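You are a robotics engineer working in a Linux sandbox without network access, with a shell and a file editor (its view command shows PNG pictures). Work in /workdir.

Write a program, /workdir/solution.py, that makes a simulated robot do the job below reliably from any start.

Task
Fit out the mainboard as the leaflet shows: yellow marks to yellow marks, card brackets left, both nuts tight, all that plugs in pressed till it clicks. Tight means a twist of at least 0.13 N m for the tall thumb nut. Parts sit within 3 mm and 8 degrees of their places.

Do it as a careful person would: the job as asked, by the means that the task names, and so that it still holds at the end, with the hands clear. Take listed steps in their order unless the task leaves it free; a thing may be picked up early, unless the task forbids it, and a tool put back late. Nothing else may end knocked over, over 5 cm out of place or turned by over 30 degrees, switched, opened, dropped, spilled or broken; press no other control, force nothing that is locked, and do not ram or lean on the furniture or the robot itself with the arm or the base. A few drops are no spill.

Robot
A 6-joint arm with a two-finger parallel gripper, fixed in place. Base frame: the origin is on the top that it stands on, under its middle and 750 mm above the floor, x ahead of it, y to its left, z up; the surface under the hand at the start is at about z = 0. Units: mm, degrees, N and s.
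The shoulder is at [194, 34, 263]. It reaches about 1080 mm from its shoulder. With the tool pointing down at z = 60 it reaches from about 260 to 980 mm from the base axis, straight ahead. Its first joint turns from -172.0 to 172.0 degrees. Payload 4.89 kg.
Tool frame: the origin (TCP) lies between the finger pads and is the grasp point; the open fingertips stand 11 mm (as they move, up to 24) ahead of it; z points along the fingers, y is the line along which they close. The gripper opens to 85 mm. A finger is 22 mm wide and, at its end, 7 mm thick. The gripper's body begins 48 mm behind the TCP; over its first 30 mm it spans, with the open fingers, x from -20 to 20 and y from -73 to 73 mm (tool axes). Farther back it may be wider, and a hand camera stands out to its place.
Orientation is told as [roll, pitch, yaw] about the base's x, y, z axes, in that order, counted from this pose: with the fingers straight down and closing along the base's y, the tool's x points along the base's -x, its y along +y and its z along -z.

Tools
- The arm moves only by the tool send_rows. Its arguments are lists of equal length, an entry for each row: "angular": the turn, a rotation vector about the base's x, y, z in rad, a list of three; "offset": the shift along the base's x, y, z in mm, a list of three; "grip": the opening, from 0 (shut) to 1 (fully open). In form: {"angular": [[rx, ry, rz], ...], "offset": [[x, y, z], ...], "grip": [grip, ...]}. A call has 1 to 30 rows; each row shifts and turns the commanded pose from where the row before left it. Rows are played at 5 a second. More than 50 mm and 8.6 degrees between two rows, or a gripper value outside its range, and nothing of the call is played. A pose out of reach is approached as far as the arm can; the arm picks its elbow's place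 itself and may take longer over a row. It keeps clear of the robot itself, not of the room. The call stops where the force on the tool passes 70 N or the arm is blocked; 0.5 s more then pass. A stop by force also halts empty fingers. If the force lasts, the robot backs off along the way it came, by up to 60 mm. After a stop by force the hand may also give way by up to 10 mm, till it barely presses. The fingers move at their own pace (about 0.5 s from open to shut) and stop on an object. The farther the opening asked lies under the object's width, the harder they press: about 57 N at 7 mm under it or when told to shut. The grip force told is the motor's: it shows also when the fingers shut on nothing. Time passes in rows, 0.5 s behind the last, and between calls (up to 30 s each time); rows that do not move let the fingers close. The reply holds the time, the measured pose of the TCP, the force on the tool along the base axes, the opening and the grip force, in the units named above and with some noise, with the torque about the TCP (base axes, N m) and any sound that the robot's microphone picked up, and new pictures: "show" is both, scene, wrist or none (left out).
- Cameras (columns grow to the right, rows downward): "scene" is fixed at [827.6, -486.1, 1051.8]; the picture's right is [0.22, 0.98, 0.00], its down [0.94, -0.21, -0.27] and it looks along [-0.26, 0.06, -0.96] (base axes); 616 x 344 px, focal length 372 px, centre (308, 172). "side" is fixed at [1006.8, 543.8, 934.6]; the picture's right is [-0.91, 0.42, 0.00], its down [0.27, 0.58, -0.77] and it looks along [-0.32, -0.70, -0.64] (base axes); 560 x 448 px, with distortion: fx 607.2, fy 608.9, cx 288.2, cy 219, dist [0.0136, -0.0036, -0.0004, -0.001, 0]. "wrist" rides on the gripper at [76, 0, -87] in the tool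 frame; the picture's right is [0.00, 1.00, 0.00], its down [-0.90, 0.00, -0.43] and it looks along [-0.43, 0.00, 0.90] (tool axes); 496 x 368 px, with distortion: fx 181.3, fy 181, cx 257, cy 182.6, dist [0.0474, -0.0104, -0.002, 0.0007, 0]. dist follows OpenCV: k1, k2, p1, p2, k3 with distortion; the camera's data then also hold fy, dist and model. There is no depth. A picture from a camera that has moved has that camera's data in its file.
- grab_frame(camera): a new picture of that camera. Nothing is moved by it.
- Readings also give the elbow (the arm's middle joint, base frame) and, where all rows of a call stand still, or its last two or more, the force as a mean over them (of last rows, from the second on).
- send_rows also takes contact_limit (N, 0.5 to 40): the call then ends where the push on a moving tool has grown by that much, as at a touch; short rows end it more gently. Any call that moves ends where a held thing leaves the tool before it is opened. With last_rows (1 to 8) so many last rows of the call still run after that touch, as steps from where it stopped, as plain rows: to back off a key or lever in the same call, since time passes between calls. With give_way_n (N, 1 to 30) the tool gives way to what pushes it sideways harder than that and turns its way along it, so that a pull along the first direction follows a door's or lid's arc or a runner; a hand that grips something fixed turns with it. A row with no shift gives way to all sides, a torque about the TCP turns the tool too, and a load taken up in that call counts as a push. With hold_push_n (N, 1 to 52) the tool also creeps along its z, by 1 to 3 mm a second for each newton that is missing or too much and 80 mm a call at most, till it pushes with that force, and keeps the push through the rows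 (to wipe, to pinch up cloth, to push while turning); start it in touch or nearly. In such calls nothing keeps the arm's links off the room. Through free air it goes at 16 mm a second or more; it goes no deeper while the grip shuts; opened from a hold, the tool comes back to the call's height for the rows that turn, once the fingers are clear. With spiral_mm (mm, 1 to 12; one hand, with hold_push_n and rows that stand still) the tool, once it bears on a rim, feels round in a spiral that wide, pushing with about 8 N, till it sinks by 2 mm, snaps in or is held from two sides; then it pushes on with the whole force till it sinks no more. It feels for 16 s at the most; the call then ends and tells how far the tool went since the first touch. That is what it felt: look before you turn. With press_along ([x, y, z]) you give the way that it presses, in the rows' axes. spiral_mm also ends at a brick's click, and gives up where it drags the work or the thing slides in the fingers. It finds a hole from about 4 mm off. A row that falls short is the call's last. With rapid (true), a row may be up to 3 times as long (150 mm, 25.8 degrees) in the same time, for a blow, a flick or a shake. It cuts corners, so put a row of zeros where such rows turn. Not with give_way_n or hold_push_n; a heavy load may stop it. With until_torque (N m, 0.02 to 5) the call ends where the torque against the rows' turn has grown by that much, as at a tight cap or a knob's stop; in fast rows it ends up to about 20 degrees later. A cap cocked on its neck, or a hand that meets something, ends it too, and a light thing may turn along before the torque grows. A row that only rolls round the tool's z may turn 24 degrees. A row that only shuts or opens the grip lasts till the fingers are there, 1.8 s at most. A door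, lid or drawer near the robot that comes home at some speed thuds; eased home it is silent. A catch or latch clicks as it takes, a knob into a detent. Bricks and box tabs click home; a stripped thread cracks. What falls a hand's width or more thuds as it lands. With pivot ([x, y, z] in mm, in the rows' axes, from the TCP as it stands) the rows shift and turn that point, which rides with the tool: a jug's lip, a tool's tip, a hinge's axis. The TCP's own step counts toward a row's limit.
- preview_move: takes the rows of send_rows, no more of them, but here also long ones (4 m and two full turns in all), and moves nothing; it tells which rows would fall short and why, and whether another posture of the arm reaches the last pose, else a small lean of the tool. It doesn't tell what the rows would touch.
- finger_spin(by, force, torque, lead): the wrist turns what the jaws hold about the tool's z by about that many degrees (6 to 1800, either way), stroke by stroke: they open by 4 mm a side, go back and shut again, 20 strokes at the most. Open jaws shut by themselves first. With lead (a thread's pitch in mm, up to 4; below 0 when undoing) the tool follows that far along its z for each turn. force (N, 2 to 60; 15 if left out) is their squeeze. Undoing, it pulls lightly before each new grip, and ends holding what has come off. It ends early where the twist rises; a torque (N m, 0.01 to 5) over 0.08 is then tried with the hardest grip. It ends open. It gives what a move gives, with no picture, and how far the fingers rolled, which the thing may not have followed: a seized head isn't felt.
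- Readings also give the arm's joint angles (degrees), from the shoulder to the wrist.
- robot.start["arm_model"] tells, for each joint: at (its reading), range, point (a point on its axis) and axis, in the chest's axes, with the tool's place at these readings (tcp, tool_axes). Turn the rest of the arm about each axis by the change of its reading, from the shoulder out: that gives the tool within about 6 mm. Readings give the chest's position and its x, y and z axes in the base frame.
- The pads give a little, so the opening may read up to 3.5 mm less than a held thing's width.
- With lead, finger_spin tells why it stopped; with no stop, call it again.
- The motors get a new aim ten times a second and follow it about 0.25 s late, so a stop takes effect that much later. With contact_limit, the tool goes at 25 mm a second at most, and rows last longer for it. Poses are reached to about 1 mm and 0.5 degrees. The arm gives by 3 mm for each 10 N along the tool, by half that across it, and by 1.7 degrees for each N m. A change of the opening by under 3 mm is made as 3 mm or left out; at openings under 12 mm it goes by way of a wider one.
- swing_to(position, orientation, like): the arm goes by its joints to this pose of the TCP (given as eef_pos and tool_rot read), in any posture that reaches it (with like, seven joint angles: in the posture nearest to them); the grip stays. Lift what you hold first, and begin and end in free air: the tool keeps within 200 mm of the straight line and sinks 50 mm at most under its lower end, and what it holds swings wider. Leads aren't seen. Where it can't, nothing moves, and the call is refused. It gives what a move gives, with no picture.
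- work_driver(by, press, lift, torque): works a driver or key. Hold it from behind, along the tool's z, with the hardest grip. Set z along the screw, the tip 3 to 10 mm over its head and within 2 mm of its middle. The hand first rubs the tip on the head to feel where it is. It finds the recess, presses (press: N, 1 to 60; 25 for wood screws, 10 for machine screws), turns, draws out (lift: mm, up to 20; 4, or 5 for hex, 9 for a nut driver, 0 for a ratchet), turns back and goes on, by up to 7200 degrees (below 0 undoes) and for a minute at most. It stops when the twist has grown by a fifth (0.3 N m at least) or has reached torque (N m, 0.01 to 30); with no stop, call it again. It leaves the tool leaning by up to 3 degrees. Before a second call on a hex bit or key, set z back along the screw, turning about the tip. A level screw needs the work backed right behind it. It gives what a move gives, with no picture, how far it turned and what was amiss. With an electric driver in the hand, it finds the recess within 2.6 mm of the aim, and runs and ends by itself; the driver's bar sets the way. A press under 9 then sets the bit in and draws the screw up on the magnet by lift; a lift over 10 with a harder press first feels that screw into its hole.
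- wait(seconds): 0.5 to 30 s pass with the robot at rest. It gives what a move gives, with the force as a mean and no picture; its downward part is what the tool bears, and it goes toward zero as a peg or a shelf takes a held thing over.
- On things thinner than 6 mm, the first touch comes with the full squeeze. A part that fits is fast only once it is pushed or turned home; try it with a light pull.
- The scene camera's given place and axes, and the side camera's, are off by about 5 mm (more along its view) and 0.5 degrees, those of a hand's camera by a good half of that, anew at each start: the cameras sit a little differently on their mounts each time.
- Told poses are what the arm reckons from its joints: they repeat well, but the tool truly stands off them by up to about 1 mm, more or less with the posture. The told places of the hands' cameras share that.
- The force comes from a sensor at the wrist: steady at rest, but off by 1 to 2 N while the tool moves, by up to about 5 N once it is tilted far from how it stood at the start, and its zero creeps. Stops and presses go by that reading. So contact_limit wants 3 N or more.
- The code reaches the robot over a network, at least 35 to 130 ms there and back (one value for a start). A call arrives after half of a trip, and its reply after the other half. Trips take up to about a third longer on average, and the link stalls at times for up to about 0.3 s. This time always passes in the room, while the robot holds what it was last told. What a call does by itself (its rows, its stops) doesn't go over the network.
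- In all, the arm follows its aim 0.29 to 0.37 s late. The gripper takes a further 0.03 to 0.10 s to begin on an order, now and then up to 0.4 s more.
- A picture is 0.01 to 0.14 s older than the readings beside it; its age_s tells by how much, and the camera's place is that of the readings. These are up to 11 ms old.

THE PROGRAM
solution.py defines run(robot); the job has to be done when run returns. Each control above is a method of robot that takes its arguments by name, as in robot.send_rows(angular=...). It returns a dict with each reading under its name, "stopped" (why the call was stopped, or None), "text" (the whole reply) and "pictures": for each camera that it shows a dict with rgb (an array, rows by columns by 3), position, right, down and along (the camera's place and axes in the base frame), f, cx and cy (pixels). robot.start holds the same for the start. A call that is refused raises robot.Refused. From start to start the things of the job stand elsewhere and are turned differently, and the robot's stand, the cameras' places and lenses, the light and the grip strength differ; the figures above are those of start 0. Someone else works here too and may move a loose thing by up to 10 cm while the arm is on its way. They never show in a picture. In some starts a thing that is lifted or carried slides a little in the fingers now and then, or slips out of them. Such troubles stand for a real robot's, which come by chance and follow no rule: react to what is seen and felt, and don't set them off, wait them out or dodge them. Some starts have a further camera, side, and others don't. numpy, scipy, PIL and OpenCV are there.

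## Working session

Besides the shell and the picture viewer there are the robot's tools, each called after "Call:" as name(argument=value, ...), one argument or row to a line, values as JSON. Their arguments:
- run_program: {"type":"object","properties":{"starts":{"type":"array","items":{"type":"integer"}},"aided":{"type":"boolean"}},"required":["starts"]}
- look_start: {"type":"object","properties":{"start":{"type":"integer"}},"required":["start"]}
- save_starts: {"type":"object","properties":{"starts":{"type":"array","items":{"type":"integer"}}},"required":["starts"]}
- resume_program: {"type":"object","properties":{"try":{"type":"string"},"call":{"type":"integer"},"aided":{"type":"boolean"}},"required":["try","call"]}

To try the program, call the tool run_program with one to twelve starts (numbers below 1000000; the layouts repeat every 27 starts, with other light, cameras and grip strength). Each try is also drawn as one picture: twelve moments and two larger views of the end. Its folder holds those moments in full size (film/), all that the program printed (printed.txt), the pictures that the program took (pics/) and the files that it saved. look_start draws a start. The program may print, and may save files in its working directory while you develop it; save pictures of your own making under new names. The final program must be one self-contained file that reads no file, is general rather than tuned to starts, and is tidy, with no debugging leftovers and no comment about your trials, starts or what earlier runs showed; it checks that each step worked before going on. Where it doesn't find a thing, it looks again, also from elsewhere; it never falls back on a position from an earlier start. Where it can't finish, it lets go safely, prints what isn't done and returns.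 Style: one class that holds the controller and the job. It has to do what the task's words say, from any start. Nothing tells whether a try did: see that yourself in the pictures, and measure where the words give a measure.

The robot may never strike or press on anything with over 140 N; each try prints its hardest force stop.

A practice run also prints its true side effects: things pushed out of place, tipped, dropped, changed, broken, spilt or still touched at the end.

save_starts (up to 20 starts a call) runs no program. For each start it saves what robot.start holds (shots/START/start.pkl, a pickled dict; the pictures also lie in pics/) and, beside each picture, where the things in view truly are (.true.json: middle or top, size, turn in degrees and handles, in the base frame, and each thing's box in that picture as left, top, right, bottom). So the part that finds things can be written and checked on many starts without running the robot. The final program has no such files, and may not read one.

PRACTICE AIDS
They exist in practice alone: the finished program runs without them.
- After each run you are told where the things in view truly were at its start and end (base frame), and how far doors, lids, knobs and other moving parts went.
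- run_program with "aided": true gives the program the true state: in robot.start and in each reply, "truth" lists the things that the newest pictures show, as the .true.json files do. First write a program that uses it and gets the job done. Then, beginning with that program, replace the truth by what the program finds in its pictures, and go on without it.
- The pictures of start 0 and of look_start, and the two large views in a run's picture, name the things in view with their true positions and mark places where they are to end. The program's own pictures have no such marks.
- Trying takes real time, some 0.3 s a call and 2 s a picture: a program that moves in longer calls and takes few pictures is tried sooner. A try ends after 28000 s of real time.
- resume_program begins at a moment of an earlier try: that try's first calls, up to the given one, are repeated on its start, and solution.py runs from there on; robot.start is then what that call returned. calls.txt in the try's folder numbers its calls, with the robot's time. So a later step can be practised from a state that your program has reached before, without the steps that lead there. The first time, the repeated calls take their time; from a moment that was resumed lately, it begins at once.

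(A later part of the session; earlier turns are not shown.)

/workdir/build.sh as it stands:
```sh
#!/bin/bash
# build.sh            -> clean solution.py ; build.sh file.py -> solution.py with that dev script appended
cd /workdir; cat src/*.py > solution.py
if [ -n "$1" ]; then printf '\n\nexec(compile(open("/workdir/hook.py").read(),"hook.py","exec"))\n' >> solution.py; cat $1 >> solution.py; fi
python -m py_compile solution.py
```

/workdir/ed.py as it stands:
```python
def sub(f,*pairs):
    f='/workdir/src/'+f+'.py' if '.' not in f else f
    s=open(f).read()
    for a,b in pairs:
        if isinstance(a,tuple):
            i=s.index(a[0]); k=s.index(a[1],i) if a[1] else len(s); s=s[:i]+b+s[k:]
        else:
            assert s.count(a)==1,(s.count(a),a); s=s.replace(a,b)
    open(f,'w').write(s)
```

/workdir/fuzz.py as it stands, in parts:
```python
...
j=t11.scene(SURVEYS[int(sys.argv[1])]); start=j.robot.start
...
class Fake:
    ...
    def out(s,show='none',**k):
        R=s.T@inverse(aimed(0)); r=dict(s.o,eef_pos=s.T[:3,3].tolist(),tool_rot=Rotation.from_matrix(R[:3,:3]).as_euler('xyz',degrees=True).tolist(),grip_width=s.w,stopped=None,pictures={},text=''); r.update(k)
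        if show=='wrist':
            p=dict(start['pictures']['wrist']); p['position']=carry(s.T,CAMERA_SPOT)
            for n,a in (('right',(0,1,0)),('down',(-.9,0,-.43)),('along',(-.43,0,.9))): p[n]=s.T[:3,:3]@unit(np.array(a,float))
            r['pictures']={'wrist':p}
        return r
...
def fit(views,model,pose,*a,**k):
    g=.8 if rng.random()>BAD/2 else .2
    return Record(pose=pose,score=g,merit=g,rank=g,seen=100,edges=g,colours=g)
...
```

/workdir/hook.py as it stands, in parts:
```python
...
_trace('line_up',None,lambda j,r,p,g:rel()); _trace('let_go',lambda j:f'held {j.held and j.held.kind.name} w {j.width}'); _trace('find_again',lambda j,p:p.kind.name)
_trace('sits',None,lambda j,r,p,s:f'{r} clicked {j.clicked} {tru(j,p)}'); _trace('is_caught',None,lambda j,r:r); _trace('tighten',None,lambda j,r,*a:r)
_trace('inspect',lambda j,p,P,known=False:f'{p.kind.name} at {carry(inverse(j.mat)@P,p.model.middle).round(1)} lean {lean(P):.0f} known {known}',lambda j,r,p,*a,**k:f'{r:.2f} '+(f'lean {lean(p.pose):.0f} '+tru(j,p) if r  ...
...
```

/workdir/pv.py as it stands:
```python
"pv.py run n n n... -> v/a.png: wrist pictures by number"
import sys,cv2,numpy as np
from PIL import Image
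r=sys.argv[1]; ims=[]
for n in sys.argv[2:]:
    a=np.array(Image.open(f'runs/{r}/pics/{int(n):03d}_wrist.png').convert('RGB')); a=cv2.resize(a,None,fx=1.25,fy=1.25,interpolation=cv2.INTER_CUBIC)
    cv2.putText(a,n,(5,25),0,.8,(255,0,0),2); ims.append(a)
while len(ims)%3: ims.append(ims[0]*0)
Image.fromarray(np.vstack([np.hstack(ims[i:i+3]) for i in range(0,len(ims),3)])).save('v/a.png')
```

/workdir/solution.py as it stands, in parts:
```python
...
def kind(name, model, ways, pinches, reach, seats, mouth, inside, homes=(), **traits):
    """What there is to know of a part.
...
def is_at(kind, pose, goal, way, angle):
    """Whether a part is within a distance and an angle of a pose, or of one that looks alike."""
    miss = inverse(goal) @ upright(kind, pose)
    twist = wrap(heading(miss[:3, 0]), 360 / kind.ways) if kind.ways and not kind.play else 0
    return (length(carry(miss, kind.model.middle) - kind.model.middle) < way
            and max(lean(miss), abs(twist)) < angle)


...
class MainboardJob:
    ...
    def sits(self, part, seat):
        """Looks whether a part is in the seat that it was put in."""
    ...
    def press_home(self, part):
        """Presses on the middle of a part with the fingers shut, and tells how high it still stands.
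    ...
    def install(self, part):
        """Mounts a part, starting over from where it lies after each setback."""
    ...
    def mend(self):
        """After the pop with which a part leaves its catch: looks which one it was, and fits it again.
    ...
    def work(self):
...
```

```bash
cd /workdir && ./build.sh; grep -v "^\[[0-9]* [0-9]*s\]   " runs/028_start240/log.txt | cut -c1-170 | sed -n '14,60p'; echo ...; sed -n '/false alarm/,$p' runs/028_start240/log.txt | grep -v "fit \|search" | cut -c1-230 | grep -v contact_limit | head -90; python pv.py 028_start240 $(ls runs/028_start240/pics | grep wrist.png | tail -14 | sed -n '1p;2p;3p;8p;11p;14p' | cut -c1-3)
```

```text
[46 1088s] > get_clear z 176
[46 1088s] < get_clear z 176
[47 1091s] > get_clear z 94
[48 1092s] < get_clear z 114
[50 1096s] ===== bad way
[50 1096s] > get_clear z 177
[50 1096s] < get_clear z 177
[53 1102s] > mend 
[54 1104s] > inspect fan at [ 1.  56.4 60.2] lean 0 known True
[59 1112s] < inspect 0.00 
[59 1112s] < sits False clicked True 
[60 1143s] < sits True clicked True 
[60 1143s] > find_again fan
[62 1147s] > inspect fan at [24.4 50.7 67.3] lean 171 known False
[67 1158s] < inspect 0.55 lean 9 
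[67 1158s] < plan_for cpu 394
[67 1158s] > pick fan at [22.9 50.6 61.2] lean 9 tilt 9 w 60.0 area 286 room 17.8
[71 1196s] < pick w 59.5 of 60 
[71 1196s] > mount_part tilt 0 w 59.5 seat [ 0. 56.] spin 0
[71 1196s] > insert 
[73 1200s] < line_up REL [0.1  0.03 8.68] [-0.2  0.1 -0. ]
[75 1210s] > release REL [ 0.7  -0.06  0.88] [-0.   0.1  1. ] w 59.5
[77 1212s] > get_clear z 125
[77 1212s] < get_clear z 125
[79 1216s] < make_sure HOME 
[79 1216s] ===== processor
[79 1216s] STATE 79 wall 937s cpu 395s
[79 1216s] ===== spacer
[79 1216s] STATE 79 wall 937s cpu 395s
[79 1216s] ===== spacer
[79 1216s] STATE 79 wall 937s cpu 395s
[79 1216s] ===== socket frame
[79 1216s] STATE 79 wall 937s cpu 395s
[79 1216s] ===== heat sink
[79 1216s] STATE 79 wall 937s cpu 395s
[79 1216s] ===== thumb nut
[79 1216s] STATE 79 wall 937s cpu 395s
[79 1216s] ===== thumb nut
[79 1216s] STATE 79 wall 937s cpu 395s
[79 1216s] ===== fan
[79 1216s] STATE 79 wall 937s cpu 395s
[79 1216s] ===== memory stick
[79 1216s] STATE 79 wall 937s cpu 395s
[79 1216s] ===== memory stick
[79 1216s] < plan_for cpu 400
[79 1216s] > pick memory stick at [281.1  45.   26.2] lean 0 tilt 0 w 6.8 area 341 room 34.3
[79 1216s] > get_clear z 177
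...
[324 1801s] ===== false alarm check
[324 1801s] > mend 
[325 1803s] < sits True clicked True 
[326 1804s] < sits True clicked True 
[327 1806s] < sits True clicked True 
[328 1808s] < sits True clicked True 
[329 1809s] < sits True clicked True 
[330 1812s] < sits True clicked True 
[331 1814s]     {} -> None [686.4, -287.0, 111.2] F [0.4, 0.0, 0.0] T [0.04, 0.04, 0.0] w 85.0 {'mean force': [-0.26, 0.17, 0.09]}
[331 1814s] < sits True clicked True 
[332 1816s] < sits True clicked True 
[333 1817s] < sits True clicked True 
[334 1818s] < sits True clicked True 
[335 1820s] < sits True clicked True 
[336 1822s] < sits True clicked True 
[337 1823s] < sits True clicked True 
[337 1823s] > press_home seat z 23.70 top+tip 123.43
[337 1823s] > get_clear z 135
[337 1823s] < get_clear z 135
[340 1830s]     {'hold_push_n': 29.8} -> None [706.1, -421.6, 110.3] F [-8.0, 6.9, 29.0] T [0.15, 0.17, 0.01] w 0.0 {'mean force': [-6.56, 5.65, 24.11]}
[343 1834s]     {'hold_push_n': 49.8} -> None [706.1, -421.6, 110.3] F [-10.6, 10.2, 50.3] T [0.3, 0.33, -0.01] w 0.0 {'mean force': [-9.48, 8.29, 36.56]}
[346 1839s]     {'hold_push_n': 52.0} -> None [706.2, -421.7, 110.3] F [-11.1, 10.9, 52.3] T [0.27, 0.31, -0.01] w 0.0 {'mean force': [-7.99, 7.9, 37.8]}
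[347 1840s]     {} -> None [706.2, -421.7, 110.2] F [-12.2, 11.7, 56.4] T [0.3, 0.31, -0.02] w 0.0 {'mean force': [-12.2, 11.72, 56.33]}
[349 1842s] < press_home height -1.13 clicked False
[349 1842s] > press_home seat z 23.70 top+tip 123.43
[352 1849s]     {'hold_push_n': 30.3} -> None [678.0, -415.1, 110.4] F [-7.8, 7.3, 31.6] T [0.22, 0.26, 0.0] w 0.0 {'mean force': [-6.21, 5.84, 24.81]}
[355 1853s]     {'hold_push_n': 50.3} -> None [678.1, -415.1, 110.4] F [-13.1, 11.5, 50.0] T [0.35, 0.33, -0.01] w 0.0 {'mean force': [-9.53, 8.7, 36.94]}
[358 1858s]     {'hold_push_n': 52.0} -> None [678.2, -415.2, 110.4] F [-11.1, 11.2, 51.1] T [0.32, 0.31, 0.0] w 0.0 {'mean force': [-8.66, 8.49, 37.48]}
[359 1859s]     {} -> None [678.2, -415.2, 110.4] F [-11.6, 12.3, 55.5] T [0.31, 0.4, -0.02] w 0.0 {'mean force': [-11.9, 12.18, 55.43]}
[361 1861s] < press_home height -1.03 clicked False
[361 1861s] > press_home seat z 23.70 top+tip 123.43
[364 1868s]     {'hold_push_n': 29.9} -> None [638.5, -388.8, 110.5] F [-6.9, 5.8, 29.0] T [0.28, 0.16, 0.01] w 0.0 {'mean force': [-6.01, 5.04, 24.46]}
[367 1872s]     {'hold_push_n': 49.9} -> None [638.6, -388.9, 110.4] F [-12.4, 11.3, 51.0] T [0.31, 0.28, -0.01] w 0.0 {'mean force': [-9.45, 8.1, 37.51]}
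[370 1877s]     {'hold_push_n': 52.0} -> None [638.6, -389.0, 110.4] F [-12.9, 11.0, 50.9] T [0.34, 0.19, 0.01] w 0.0 {'mean force': [-9.74, 8.35, 38.51]}
[371 1878s]     {} -> None [638.7, -389.0, 110.4] F [-14.3, 12.4, 57.3] T [0.37, 0.28, 0.01] w 0.0 {'mean force': [-14.38, 12.41, 57.03]}
[373 1880s] < press_home height -1.03 clicked False
[373 1880s] > press_home seat z 23.20 top+tip 67.73
[376 1888s]     {'hold_push_n': 30.5} -> None [701.2, -277.4, 67.1] F [-7.0, 5.1, 30.3] T [0.15, 0.18, 0.0] w 0.0 {'mean force': [-6.52, 4.67, 24.79]}
[379 1893s]     {'hold_push_n': 30.5} -> None [701.2, -277.4, 67.1] F [-6.8, 5.1, 30.7] T [0.13, 0.18, 0.02] w 0.0 {'mean force': [-6.13, 4.51, 25.1]}
[382 1897s]     {'hold_push_n': 42.5} -> None [701.4, -277.5, 67.0] F [-10.7, 7.5, 43.8] T [0.19, 0.26, 0.02] w 0.0 {'mean force': [-8.19, 5.92, 33.08]}
[384 1899s] < press_home height -0.53 clicked False
[384 1899s] > press_home seat z 23.20 top+tip 68.63
[387 1906s]     {'hold_push_n': 29.6} -> None [701.1, -245.4, 68.4] F [-8.3, 5.3, 29.4] T [0.13, 0.32, 0.0] w 0.0 {'mean force': [-6.82, 4.25, 23.85]}
[390 1910s]     {'hold_push_n': 29.6} -> None [701.5, -245.6, 68.2] F [-5.9, 4.2, 30.6] T [0.16, 0.27, 0.01] w 0.0 {'mean force': [-5.42, 3.69, 24.29]}
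[393 1914s]     {'hold_push_n': 41.6} -> None [701.6, -245.7, 68.1] F [-9.2, 6.0, 41.7] T [0.2, 0.34, -0.01] w 0.0 {'mean force': [-7.36, 4.72, 32.31]}
[395 1916s] < press_home height -0.23 clicked False
[395 1916s] > press_home seat z 23.70 top+tip 91.53
[398 1923s]     {'hold_push_n': 30.1} -> None [656.5, -243.3, 90.2] F [-5.0, 5.2, 31.8] T [0.05, 0.23, 0.01] w 0.0 {'mean force': [-3.99, 4.14, 24.86]}
[401 1928s]     {'hold_push_n': 30.1} -> None [656.4, -243.5, 90.0] F [-4.1, 4.5, 29.6] T [0.11, 0.21, 0.0] w 0.0 {'mean force': [-3.57, 3.96, 24.52]}
[404 1932s]     {'hold_push_n': 42.1} -> None [656.8, -243.5, 90.1] F [-5.4, 8.3, 42.3] T [0.19, 0.26, 0.0] w 0.0 {'mean force': [-4.82, 5.89, 32.76]}
[406 1934s] < press_home height -1.63 clicked False
[406 1934s] > press_home seat z 22.70 top+tip 62.53
[409 1943s]     {'hold_push_n': 30.0} -> None [655.5, -287.6, 63.4] F [-8.0, 6.2, 29.7] T [0.14, 0.28, 0.02] w 0.0 {'mean force': [-6.72, 5.26, 24.69]}
[412 1947s]     {'hold_push_n': 50.0} -> None [655.5, -287.6, 63.3] F [-10.5, 9.1, 49.9] T [0.23, 0.41, 0.0] w 0.0 {'mean force': [-8.06, 6.99, 37.5]}
[415 1952s]     {'hold_push_n': 52.0} -> None [655.5, -287.7, 63.3] F [-11.0, 9.5, 52.5] T [0.23, 0.4, -0.01] w 0.0 {'mean force': [-7.5, 6.91, 38.78]}
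[416 1953s]     {} -> None [655.6, -287.7, 63.3] F [-12.2, 10.0, 56.9] T [0.3, 0.41, 0.0] w 0.0 {'mean force': [-12.36, 10.26, 56.97]}
[418 1955s] < press_home height 0.87 clicked False
[418 1955s] > press_home seat z 24.70 top+tip 51.73
[421 1964s]     {'hold_push_n': 30.1} -> None [701.0, -317.2, 52.1] F [-7.8, 5.8, 29.2] T [0.15, 0.33, 0.04] w 0.0 {'mean force': [-6.69, 5.26, 24.42]}
[424 1984s]     {'hold_push_n': 9.1, 'spiral_mm': 3} -> None [703.6, -319.2, 52.6] F [2.0, 4.5, 6.7] T [0.0, 0.03, -0.02] w 0.0 {'mean force': [0.04, 0.41, 7.52], 'the tool went since the first touch': [2.4, -2.2, 0.1]}
[426 1987s]     {'hold_push_n': 30.1} -> None [702.6, -320.2, 52.0] F [-7.7, 8.4, 29.2] T [0.18, 0.23, 0.0] w 0.0 {'mean force': [-6.24, 7.31, 24.87]}
[429 1992s]     {'hold_push_n': 42.1} -> None [702.8, -320.1, 52.0] F [-12.0, 9.0, 41.7] T [0.18, 0.39, 0.01] w 0.0 {'mean force': [-9.25, 7.92, 32.09]}
[431 1994s] < press_home height 0.57 clicked False
[431 1994s] > press_home seat z 23.70 top+tip 83.03
[434 2003s]     {'hold_push_n': 30.8} -> None [549.1, -266.5, 82.1] F [-6.4, 4.6, 30.2] T [0.14, 0.25, 0.01] w 0.0 {'mean force': [-5.46, 4.03, 25.44]}
[437 2008s]     {'hold_push_n': 50.8} -> None [549.2, -266.9, 82.0] F [-9.9, 6.2, 52.3] T [0.25, 0.34, -0.02] w 0.0 {'mean force': [-7.67, 5.05, 38.76]}
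[440 2012s]     {'hold_push_n': 52.0} -> None [549.2, -267.2, 82.0] F [-10.3, 5.9, 51.8] T [0.26, 0.25, 0.0] w 0.0 {'mean force': [-7.81, 5.11, 39.36]}
[441 2013s]     {} -> None [549.3, -267.5, 82.0] F [-12.5, 5.5, 59.5] T [0.27, 0.36, 0.01] w 0.0 {'mean force': [-12.49, 5.87, 59.15]}
[443 2015s] < press_home height -0.83 clicked False
[443 2015s] > press_home seat z 23.70 top+tip 83.03
[446 2022s]     {'hold_push_n': 30.1} -> None [549.6, -291.8, 82.2] F [-7.2, 2.6, 29.7] T [0.16, 0.23, 0.04] w 0.0 {'mean force': [-5.92, 2.51, 24.87]}
[449 2026s]     {'hold_push_n': 50.1} -> None [549.4, -292.6, 82.1] F [-9.6, 6.1, 51.5] T [0.2, 0.23, 0.01] w 0.0 {'mean force': [-7.21, 4.52, 38.2]}
[452 2030s]     {'hold_push_n': 52.0} -> None [549.6, -292.8, 82.3] F [-9.1, 5.5, 51.2] T [0.24, 0.3, 0.02] w 0.0 {'mean force': [-7.23, 4.71, 39.02]}
[453 2032s]     {} -> None [549.6, -292.8, 82.3] F [-11.6, 5.8, 58.6] T [0.22, 0.34, 0.02] w 0.0 {'mean force': [-11.84, 5.84, 58.82]}
[455 2034s] < press_home height -0.83 clicked False
[455 2034s] > press_home seat z 23.70 top+tip 83.03
[458 2042s]     {'hold_push_n': 29.8} -> None [548.8, -434.8, 82.4] F [-5.7, 4.6, 29.6] T [0.18, 0.21, 0.07] w 0.0 {'mean force': [-4.73, 4.36, 24.57]}
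[461 2046s]     {'hold_push_n': 49.8} -> None [548.9, -436.2, 82.1] F [-8.5, 4.1, 48.4] T [0.19, 0.26, 0.08] w 0.0 {'mean force': [-7.0, 4.14, 36.72]}
[464 2051s]     {'hold_push_n': 52.0} -> None [549.0, -436.6, 82.1] F [-10.9, 6.0, 53.0] T [0.16, 0.34, 0.08] w 0.0 {'mean force': [-7.77, 4.69, 38.21]}
[465 2052s]     {} -> None [549.0, -436.6, 82.0] F [-11.8, 7.1, 57.9] T [0.19, 0.34, 0.06] w 0.0 {'mean force': [-11.86, 7.12, 57.74]}
[467 2054s] < press_home height -0.63 clicked False
[467 2054s] > press_home seat z 23.70 top+tip 83.03
[470 2061s]     {'hold_push_n': 29.5} -> None [548.7, -408.2, 82.4] F [-7.4, 5.4, 30.0] T [0.08, 0.19, 0.07] w 0.0 {'mean force': [-5.63, 4.96, 24.36]}
[473 2065s]     {'hold_push_n': 49.5} -> None [548.6, -410.0, 82.2] F [-9.0, 3.9, 48.8] T [0.11, 0.25, 0.09] w 0.0 {'mean force': [-7.87, 4.53, 36.75]}
[476 2069s]     {'hold_push_n': 52.0} -> None [548.9, -410.4, 82.3] F [-10.4, 4.7, 51.0] T [0.17, 0.21, 0.04] w 0.0 {'mean force': [-7.7, 4.15, 38.01]}
[477 2071s]     {} -> None [549.0, -410.5, 82.2] F [-12.5, 6.0, 56.1] T [0.25, 0.28, 0.05] w 0.0 {'mean force': [-12.43, 6.2, 56.08]}
[479 2073s] < press_home height -0.73 clicked False
[479 2073s] > press_home seat z 56.00 top+tip 99.88
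[480 2075s]     {} -> None [540.8, -349.2, 119.3] F [0.1, -0.2, -0.2] T [0.06, 0.0, 0.0] w 0.0 {'mean force': [0.37, 0.4, -0.31]}
[482 2080s]     {'hold_push_n': 29.8} -> None [541.2, -349.1, 100.4] F [-5.9, 6.4, 29.6] T [0.21, 0.2, 0.03] w 0.0 {'mean force': [-5.21, 5.42, 24.54]}
```

View /workdir/v/a.png

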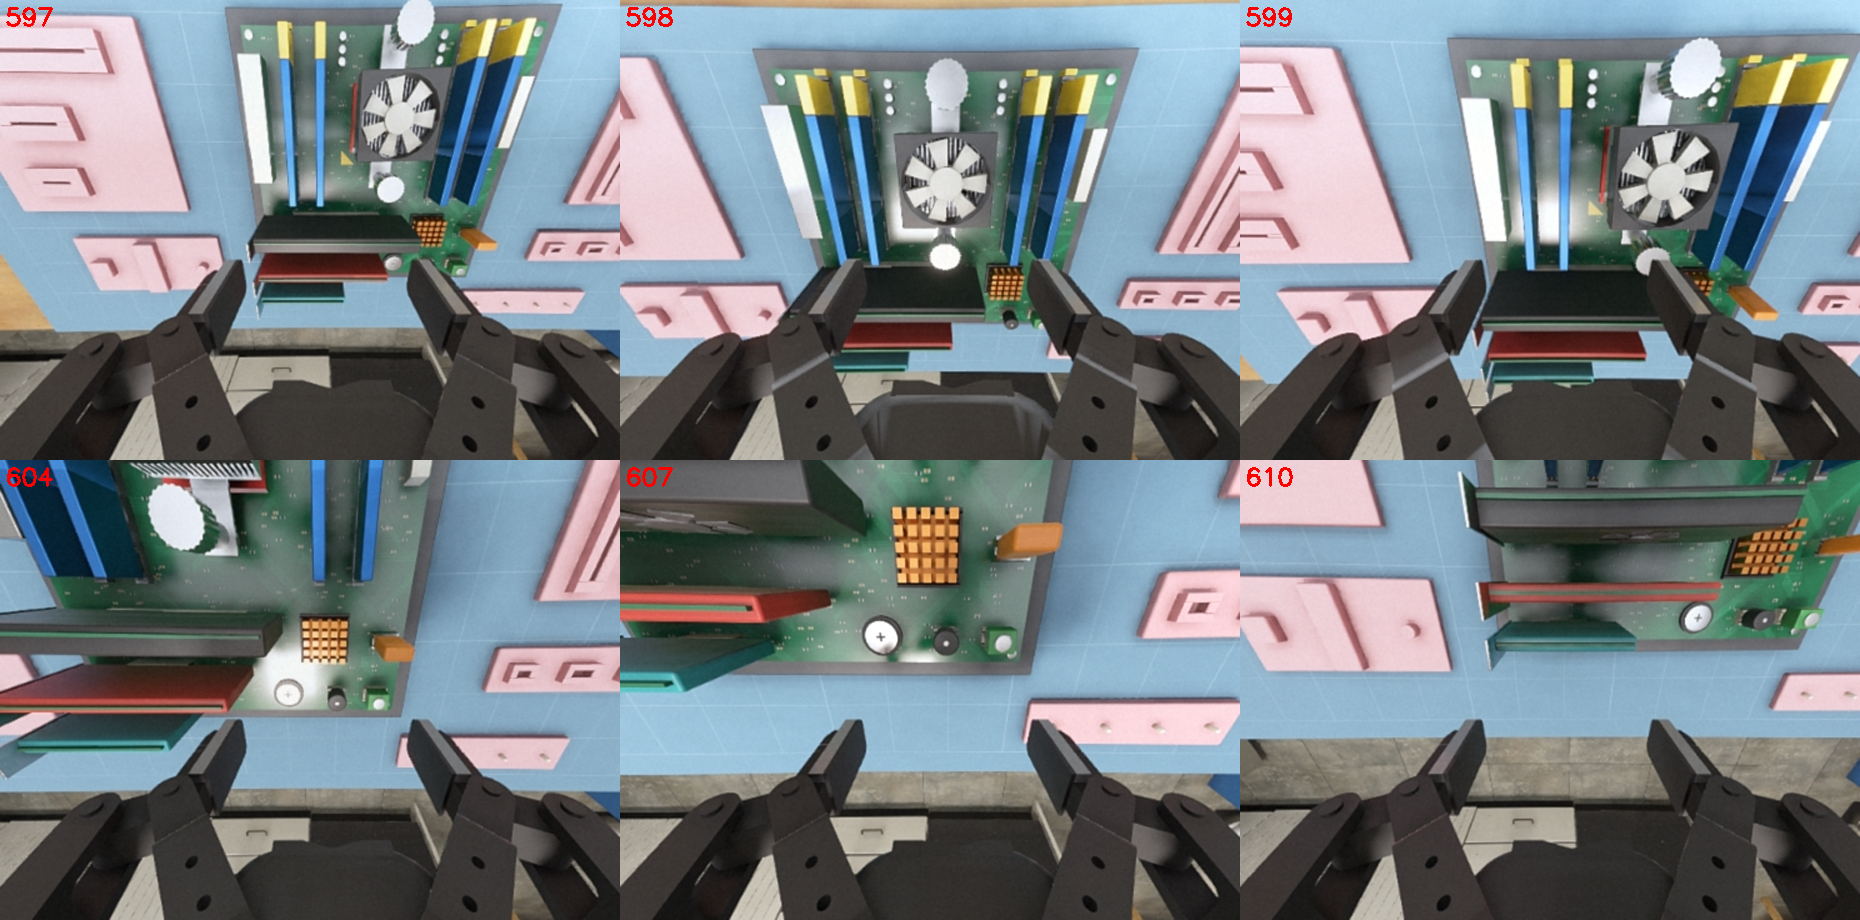

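```bash
cd /workdir && sed -n '/false alarm/,$p' runs/028_start240/log.txt | grep "search" | cut -c1-200; grep -h -B1 "< sits" runs/018_*/log.txt runs/022_*/log.txt | grep -v "^--" | cut -c1-170 | awk 'NR<=40'; grep -h "< sits" runs/01[89]_*/log.txt runs/022_*/log.txt | awk '{print $5}' | sort | uniq -c; grep -n "def is_at" -A12 src/c_finding.py
```

```text
[325 1803s]      search 98 fan v [118] score 0.71 seen 469 merit 0.50 e0.29 c0.29 [0.57, 0.18, 0.32, 0.22, 0.37, 0.93] lean 0.4
[326 1804s]      search 100 memory stick v [119] score 0.73 seen 231 merit 0.80 e0.52 c0.71 [0.33, 0.06, -0.19, 0.42, 0.89, -0.25] lean 1.0
[327 1806s]      search 102 memory stick v [120] score 0.75 seen 230 merit 0.80 e0.51 c0.68 [0.48, 0.02, -0.11, 0.03, 1.48, -0.1] lean 1.5
[328 1808s]      search 104 memory stick v [121] score 0.80 seen 228 merit 0.78 e0.51 c0.53 [-0.46, -0.62, -0.04, 0.01, 0.58, -0.23] lean 0.6
[329 1809s]      search 106 memory stick v [122] score 0.76 seen 223 merit 0.77 e0.50 c0.53 [0.03, -0.44, -0.23, -0.1, 1.01, -0.02] lean 1.0
[330 1812s]      search 108 coin cell v [123] score 0.84 seen 105 merit 0.71 e0.45 c0.47 [0.34, 0.18, -0.11, -0.05, -0.05, -0.0] lean 0.1
[331 1814s]      search 110 chipset cooler v [124] score 0.77 seen 560 merit 0.71 e0.31 c0.69 [-0.31, -0.01, 0.45, 0.11, 1.75, -0.21] lean 1.7
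[332 1816s]      search 112 boot stick v [125] score 0.59 seen 117 merit 0.66 e0.35 c0.74 [-0.98, -0.66, -0.21, -0.62, 1.38, -0.25] lean 1.5
[333 1817s]      search 114 power switch v [126] score 0.72 seen 160 merit 0.60 e0.32 c0.37 [-0.23, -0.19, -0.21, -0.1, -0.38, 0.12] lean 0.5
[334 1818s]      search 116 beeper v [127] score 0.61 seen 94 merit 0.54 e0.23 c0.48 [-0.35, 0.5, -0.13, 0.39, 0.38, 0.0] lean 0.6
[335 1820s]      search 118 graphics card v [128] score 0.65 seen 506 merit 0.61 e0.29 c0.56 [0.18, 0.67, 0.0, 0.52, 0.44, -0.29] lean 0.6
[336 1822s]      search 120 sound card v [129] score 0.74 seen 494 merit 0.65 e0.35 c0.42 [-0.01, 0.24, -0.62, -0.19, -0.43, -0.13] lean 0.5
[337 1823s]      search 122 network card v [130] score 0.71 seen 504 merit 0.70 e0.34 c0.69 [-0.08, 0.06, -0.46, -0.38, 0.12, -0.21] lean 0.4
[69 280s]      search 111 processor v [54] score 0.66 seen 346 merit 0.69 e0.45 c0.52 [-0.26, 0.49, -0.21, 0.05, -0.12, 0.02] lean 0.2
[69 280s] < sits True clicked False TRUE-EST [0.5 0.1 0.4] tilt 0 yaw -92.0 (est -92)
[83 318s]      search 116 spacer v [59] score 0.87 seen 85 merit 0.81 e0.42 c0.66 [-0.26, -0.12, 0.03, 0.17, -0.15, 0.0] lean 0.3
[83 318s] < sits True clicked False TRUE-EST [ 0.3 -0.4 -0.1] tilt 0 yaw 29.0 (est -92)
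[95 351s]      search 121 spacer v [64] score 0.75 seen 102 merit 0.59 e0.36 c0.37 [-0.34, -0.32, 0.04, 0.0, -0.08, 0.0] lean 0.1
[95 351s] < sits True clicked False TRUE-EST [ 0.6 -0.6 -0.1] tilt 0 yaw 117.0 (est -92)
[123 414s]      search 130 socket frame v [71] score 0.74 seen 537 merit 0.83 e0.52 c0.79 [-0.47, 0.16, 0.34, 0.9, 0.45, 0.02] lean 1.2
[123 414s] < sits True clicked False TRUE-EST [ 0.2 -0.6  0.2] tilt 0 yaw -92.0 (est -92)
[139 453s]      search 135 heat sink v [76] score 0.74 seen 467 merit 0.68 e0.30 c0.65 [0.48, -0.46, 0.14, -0.12, 0.28, 0.37] lean 0.3
[139 453s] < sits True clicked False TRUE-EST [ 1.5 -0.6  0.3] tilt 0 yaw -92.0 (est -92)
[59 194s]      search 68 processor v [42] score 0.73 seen 297 merit 0.76 e0.47 c0.65 [0.09, -0.31, -0.18, 0.25, -0.42, -0.39] lean 0.5
[59 194s] < sits True clicked False TRUE-EST [-1.4 -0.5  0.4] tilt 0 yaw 90.0 (est 90)
[71 228s]      search 73 spacer v [47] score 0.81 seen 99 merit 0.75 e0.37 c0.64 [0.47, -0.33, 0.04, 0.01, -0.23, -0.0] lean 0.3
[71 228s] < sits True clicked False TRUE-EST [-0.1 -1.  -0.1] tilt 0 yaw -116.0 (est 90)
[87 281s]      search 78 spacer v [52] score 0.83 seen 88 merit 0.80 e0.41 c0.71 [0.19, 0.49, 0.05, 0.13, -0.02, -0.0] lean 0.1
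[87 281s] < sits True clicked False TRUE-EST [-1.2  0.6 -0.1] tilt 0 yaw 106.0 (est 150)
[100 311s]      search 83 socket frame v [57] score 0.85 seen 499 merit 0.82 e0.52 c0.56 [-0.03, 0.23, -0.07, 0.68, -0.27, -0.04] lean 0.7
[100 311s] < sits True clicked False TRUE-EST [-1.2 -0.5  0.2] tilt 0 yaw 90.0 (est 90)
[113 338s]      search 88 heat sink v [62] score 0.68 seen 464 merit 0.60 e0.25 c0.54 [0.19, 0.2, -0.16, -0.89, -0.55, -0.15] lean 1.1
[113 338s] < sits True clicked False TRUE-EST [-1.1 -0.4  0.3] tilt 0 yaw 90.0 (est 90)
[60 192s]      search 80 processor v [45] score 0.66 seen 276 merit 0.74 e0.44 c0.77 [-0.52, 0.43, -0.17, 0.3, 0.34, 0.13] lean 0.5
[60 192s] < sits True clicked False TRUE-EST [-0.2  0.4  0.5] tilt 0 yaw 90.0 (est 90)
[73 234s]      search 85 spacer v [50] score 0.84 seen 97 merit 0.79 e0.40 c0.65 [0.11, 0.53, 0.04, -0.23, -0.05, 0.0] lean 0.3
[73 234s] < sits True clicked False TRUE-EST [-0.1  0.2  0. ] tilt 0 yaw 64.0 (est 150)
[104 337s]      search 107 spacer v [68] score 0.81 seen 85 merit 0.77 e0.38 c0.70 [0.17, 0.63, 0.02, 0.1, 0.11, 0.0] lean 0.1
[104 337s] < sits True clicked False TRUE-EST [-0.2  0.4  0. ] tilt 0 yaw -9.0 (est 90)
[116 365s]      search 112 socket frame v [73] score 0.80 seen 514 merit 0.80 e0.51 c0.59 [0.4, -0.48, 0.02, 0.12, 0.52, -0.69] lean 0.5
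[116 365s] < sits True clicked False TRUE-EST [ 1.  -0.5  0.3] tilt 0 yaw 90.0 (est 90)
[130 393s]      search 117 heat sink v [78] score 0.69 seen 447 merit 0.62 e0.31 c0.49 [-0.24, 0.72, -0.2, -1.37, -0.63, -0.01] lean 1.5
[130 393s] < sits True clicked False TRUE-EST [-0.1  0.3  0.4] tilt 0 yaw 90.0 (est 90)
[62 185s]      search 67 processor v [45] score 0.66 seen 303 merit 0.73 e0.42 c0.77 [-0.37, -0.53, -0.18, -0.44, -0.03, -0.08] lean 0.4
[62 185s] < sits True clicked False TRUE-EST [1.1 0.8 0.9] tilt 0 yaw 90.0 (est 90)
[75 223s]      search 72 spacer v [50] score 0.84 seen 96 merit 0.71 e0.34 c0.49 [-0.01, -0.67, 0.02, 0.09, -0.11, -0.0] lean 0.1
[75 223s] < sits True clicked False TRUE-EST [1.1 0.7 0.4] tilt 0 yaw 166.0 (est -30)
[87 258s]      search 77 spacer v [55] score 0.86 seen 87 merit 0.81 e0.40 c0.70 [0.23, -0.7, 0.02, 0.17, 0.13, 0.0] lean 0.2
[87 258s] < sits True clicked False TRUE-EST [0.8 0.7 0.4] tilt 0 yaw 159.0 (est -0)
[101 288s]      search 82 socket frame v [60] score 0.84 seen 541 merit 0.82 e0.51 c0.58 [0.15, -0.31, -0.14, 0.5, 0.7, -0.25] lean 0.8
[101 288s] < sits True clicked False TRUE-EST [1.1 0.8 0.7] tilt 0 yaw 90.0 (est 90)
[115 316s]      search 87 heat sink v [65] score 0.69 seen 458 merit 0.62 e0.27 c0.55 [-0.31, 0.25, -0.02, -0.16, -0.24, -0.34] lean 0.3
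[115 316s] < sits True clicked False TRUE-EST [1.  0.6 0.8] tilt 0 yaw 90.0 (est 90)
     57 True
361:def is_at(kind, pose, goal, way, angle):
362-    """Whether a part is within a distance and an angle of a pose, or of one that looks alike."""
363-    miss = inverse(goal) @ upright(kind, pose)
364-    twist = wrap(heading(miss[:3, 0]), 360 / kind.ways) if kind.ways and not kind.play else 0
365-    return (length(carry(miss, kind.model.middle) - kind.model.middle) < way
366-            and max(lean(miss), abs(twist)) < angle)
367-
368-
369-def nearest(views, point, count):
370-    """Those of the views that show a point best."""
371-    showing = [view for view in views if in_sight(view, point[None])[0]]
372-    ranked = sorted(showing, key=lambda view: length(view.pose[:3, 3] - point))
373-    return [view for view in ranked[:count] if unit(view.pose[:3, 3] - point)[2] > 0.6]
```

```bash
cd /workdir && python - <<'E'
from ed import sub
sub('f_seeing',
('''    def sits(self, part, seat):
''','''    def sits(self, part, seat, way=2.0, angle=5.0):
'''),
('''is_at(part.kind, fit.pose, goal, 1.2, 3):''','''is_at(part.kind, fit.pose, goal, 0.6 * way, 0.6 * angle):'''),
('''is_at(part.kind, part.pose, goal, 2, 5)''','''is_at(part.kind, part.pose, goal, way, angle)'''))
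sub('e_motion',('''LEVEL_WITHIN = 0.8
''','''LEVEL_WITHIN = 0.8
TOLERANCE = (3.0, 8.0)
'''))
sub('g_handling',
('''                self.mend()
''','''                self.look_over()
'''),
(('''    def mend(self):''','''    def work(self):'''),'''    def look_over(self):
        """Looks whether all that has clicked in still sits, and fits anew what has come off.

        If a catch was heard to pop and yet all seem in place, they are pressed home till one clicks.
        """
        popped, self.popped = self.popped, False
        fitted = [part for part in self.parts if part.seat is not None and part.kind.clicks]
        for part in fitted:
            if self.sits(part, part.seat, *TOLERANCE):
                part.pose = self.board.pose @ part.seat
            else:
                print(f"The {part.kind.name} has come off.")
                part.seat, part.pressed = None, False
        loose = [part for part in fitted if part.seat is None]
        for part in loose:
            self.install(part)
        if popped and not loose:
            self.clicked = False
            for part in reversed(fitted):
                if not self.clicked:
                    self.press_home(part)

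'''),
('''                self.install(part)
        except self.troubles as setback:
''','''                self.install(part)
            self.look_over()
            print("The mainboard is fitted out.")
        except self.troubles as setback:
'''))
E
sed -i "s/_trace('sits',None,lambda j,r,p,s:/_trace('sits',None,lambda j,r,p,s,*a:/" hook.py
cat >> fuzz.py <<'E'
j.look_over(); print('looked over',j.robot.calls); j.popped=True; j.look_over(); print('done',j.robot.calls)
E
./build.sh; awk 'length>120' solution.py; grep -n "mend" solution.py; (OMP_NUM_THREADS=1 TO=500 timeout 520 python fuzz.py 3 5 0.0 2>&1 | tail -6) & (POP=0.02 OMP_NUM_THREADS=1 TO=500 timeout 520 python fuzz.py 6 11 0.12 > tmp/fz2.txt 2>&1); wait; echo; tail -40 tmp/fz2.txt | cut -c1-250; sed -n 1,30p solution.py
```

```text
sound card: The sound card is fitted.
calls 317 rows 2059 3s
network card: The network card is fitted.
calls 329 rows 2142 4s
looked over 342
done 359

calls 155 rows 1039 5s
thumb nut: [rise 30] The thumb nut is fitted.
calls 181 rows 1244 4s
fan: The fan is fitted.
calls 194 rows 1313 2s
memory stick: ( the fingers met something ) Setback with the memory stick: the fingers met something.
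POP POP ( it is not where it was ) Setback with the memory stick: it is not where it was.
POP The memory stick is fitted.
calls 248 rows 1630 23s
memory stick: The memory stick is fitted.
calls 260 rows 1711 5s
memory stick: [rise 10] The memory stick is fitted.
calls 273 rows 1779 5s
memory stick: The memory stick is fitted.
calls 286 rows 1855 4s
coin cell: ( the fingers met something ) Setback with the coin cell: the fingers met something.
POP ( it is not home ) Setback with the coin cell: it is not home.
The coin cell is fitted.
calls 333 rows 2101 37s
chipset cooler: [rise 40] ( the grip has the wrong width ) Setback with the chipset cooler: the grip has the wrong width.
POP ( the grip has the wrong width ) Setback with the chipset cooler: the grip has the wrong width.
[rise 40] [rise 30] POP The chipset cooler is fitted.
calls 437 rows 2805 21s
boot stick: The boot stick is fitted.
calls 449 rows 2882 4s
power switch: [rise 30] The power switch is fitted.
calls 474 rows 3035 3s
beeper: ( the grip has the wrong width ) Setback with the beeper: the grip has the wrong width.
[rise 10] [rise 30] The beeper is fitted.
calls 524 rows 3391 16s
graphics card: ( the fingers met something ) Setback with the graphics card: the fingers met something.
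The graphics card is fitted.
calls 548 rows 3520 6s
sound card: ( the fingers met something ) Setback with the sound card: the fingers met something.
The sound card is fitted.
calls 571 rows 3661 6s
network card: The network card is fitted.
calls 584 rows 3750 4s
looked over 602
POP done 619
"""Fits out a mainboard as its leaflet shows.

Every part is a small model made of boxes and rods. The hand camera is calibrated on the board,
parts are found by fitting their edges to its pictures, and each one is looked at again in the
fingers before it is lowered into its seat by feel. Units are mm, degrees and N.
"""
from collections import namedtuple
from contextlib import suppress
from functools import lru_cache
from itertools import compress, count as counting, islice, product
from types import SimpleNamespace as Record

import cv2
import numpy as np
from scipy import ndimage, optimize
from scipy.spatial import cKDTree
from scipy.spatial.transform import Rotation

# ---------------------------------------------------------------- poses (4 x 4 matrices)

UP = np.array([0.0, 0.0, 1.0])


def shift(x=0.0, y=0.0, z=0.0):
    pose = np.eye(4)
    pose[:3, 3] = x, y, z
    return pose


def turn(axis, degrees):
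```

```bash
cd /workdir && sed -n '/false alarm/,$p' runs/028_start240/log.txt | grep "fit .* board" | cut -c1-120; cp -r src src_029; cp solution.py tmp/clean_029.py; grep -c "exec(\|hook" solution.py
```

```text
[325 1803s]      fit 97 board v [118] score 0.74 seen 1619  [0.05, 0.52, -0.28, 0.0, 0.01, 0.03] lean 0.0
[326 1804s]      fit 99 board v [119] score 0.76 seen 1316  [0.2, -0.3, 0.08, -0.07, 0.0, -0.01] lean 0.1
[327 1806s]      fit 101 board v [120] score 0.75 seen 1222  [-0.23, -0.18, 0.11, -0.04, -0.01, -0.06] lean 0.0
[328 1808s]      fit 103 board v [121] score 0.72 seen 1546  [-0.02, 0.64, -0.1, 0.0, -0.02, 0.07] lean 0.0
[329 1809s]      fit 105 board v [122] score 0.70 seen 1384  [0.07, -0.31, 0.22, -0.0, -0.0, -0.02] lean 0.0
[330 1812s]      fit 107 board v [123] score 0.64 seen 1177  [0.16, -0.31, 0.02, 0.08, -0.03, -0.03] lean 0.1
[331 1814s]      fit 109 board v [124] score 0.68 seen 1211  [-0.09, 0.17, -0.03, 0.04, -0.03, 0.03] lean 0.0
[332 1816s]      fit 111 board v [125] score 0.64 seen 1149  [-0.05, 0.21, 0.02, 0.04, -0.03, -0.06] lean 0.1
[333 1817s]      fit 113 board v [126] score 0.67 seen 1070  [0.21, -0.07, 0.13, -0.02, -0.07, -0.05] lean 0.1
[334 1818s]      fit 115 board v [127] score 0.64 seen 1154  [-0.14, -0.02, -0.13, 0.04, -0.02, -0.04] lean 0.0
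[335 1820s]      fit 117 board v [128] score 0.65 seen 1234  [0.08, -0.12, -0.16, -0.07, -0.04, 0.18] lean 0.1
[336 1822s]      fit 119 board v [129] score 0.64 seen 984  [-0.02, -0.07, -0.06, -0.02, -0.03, -0.06] lean 0.0
[337 1823s]      fit 121 board v [130] score 0.67 seen 927  [-0.01, -0.07, -0.08, -0.03, -0.01, 0.04] lean 0.0
0
```

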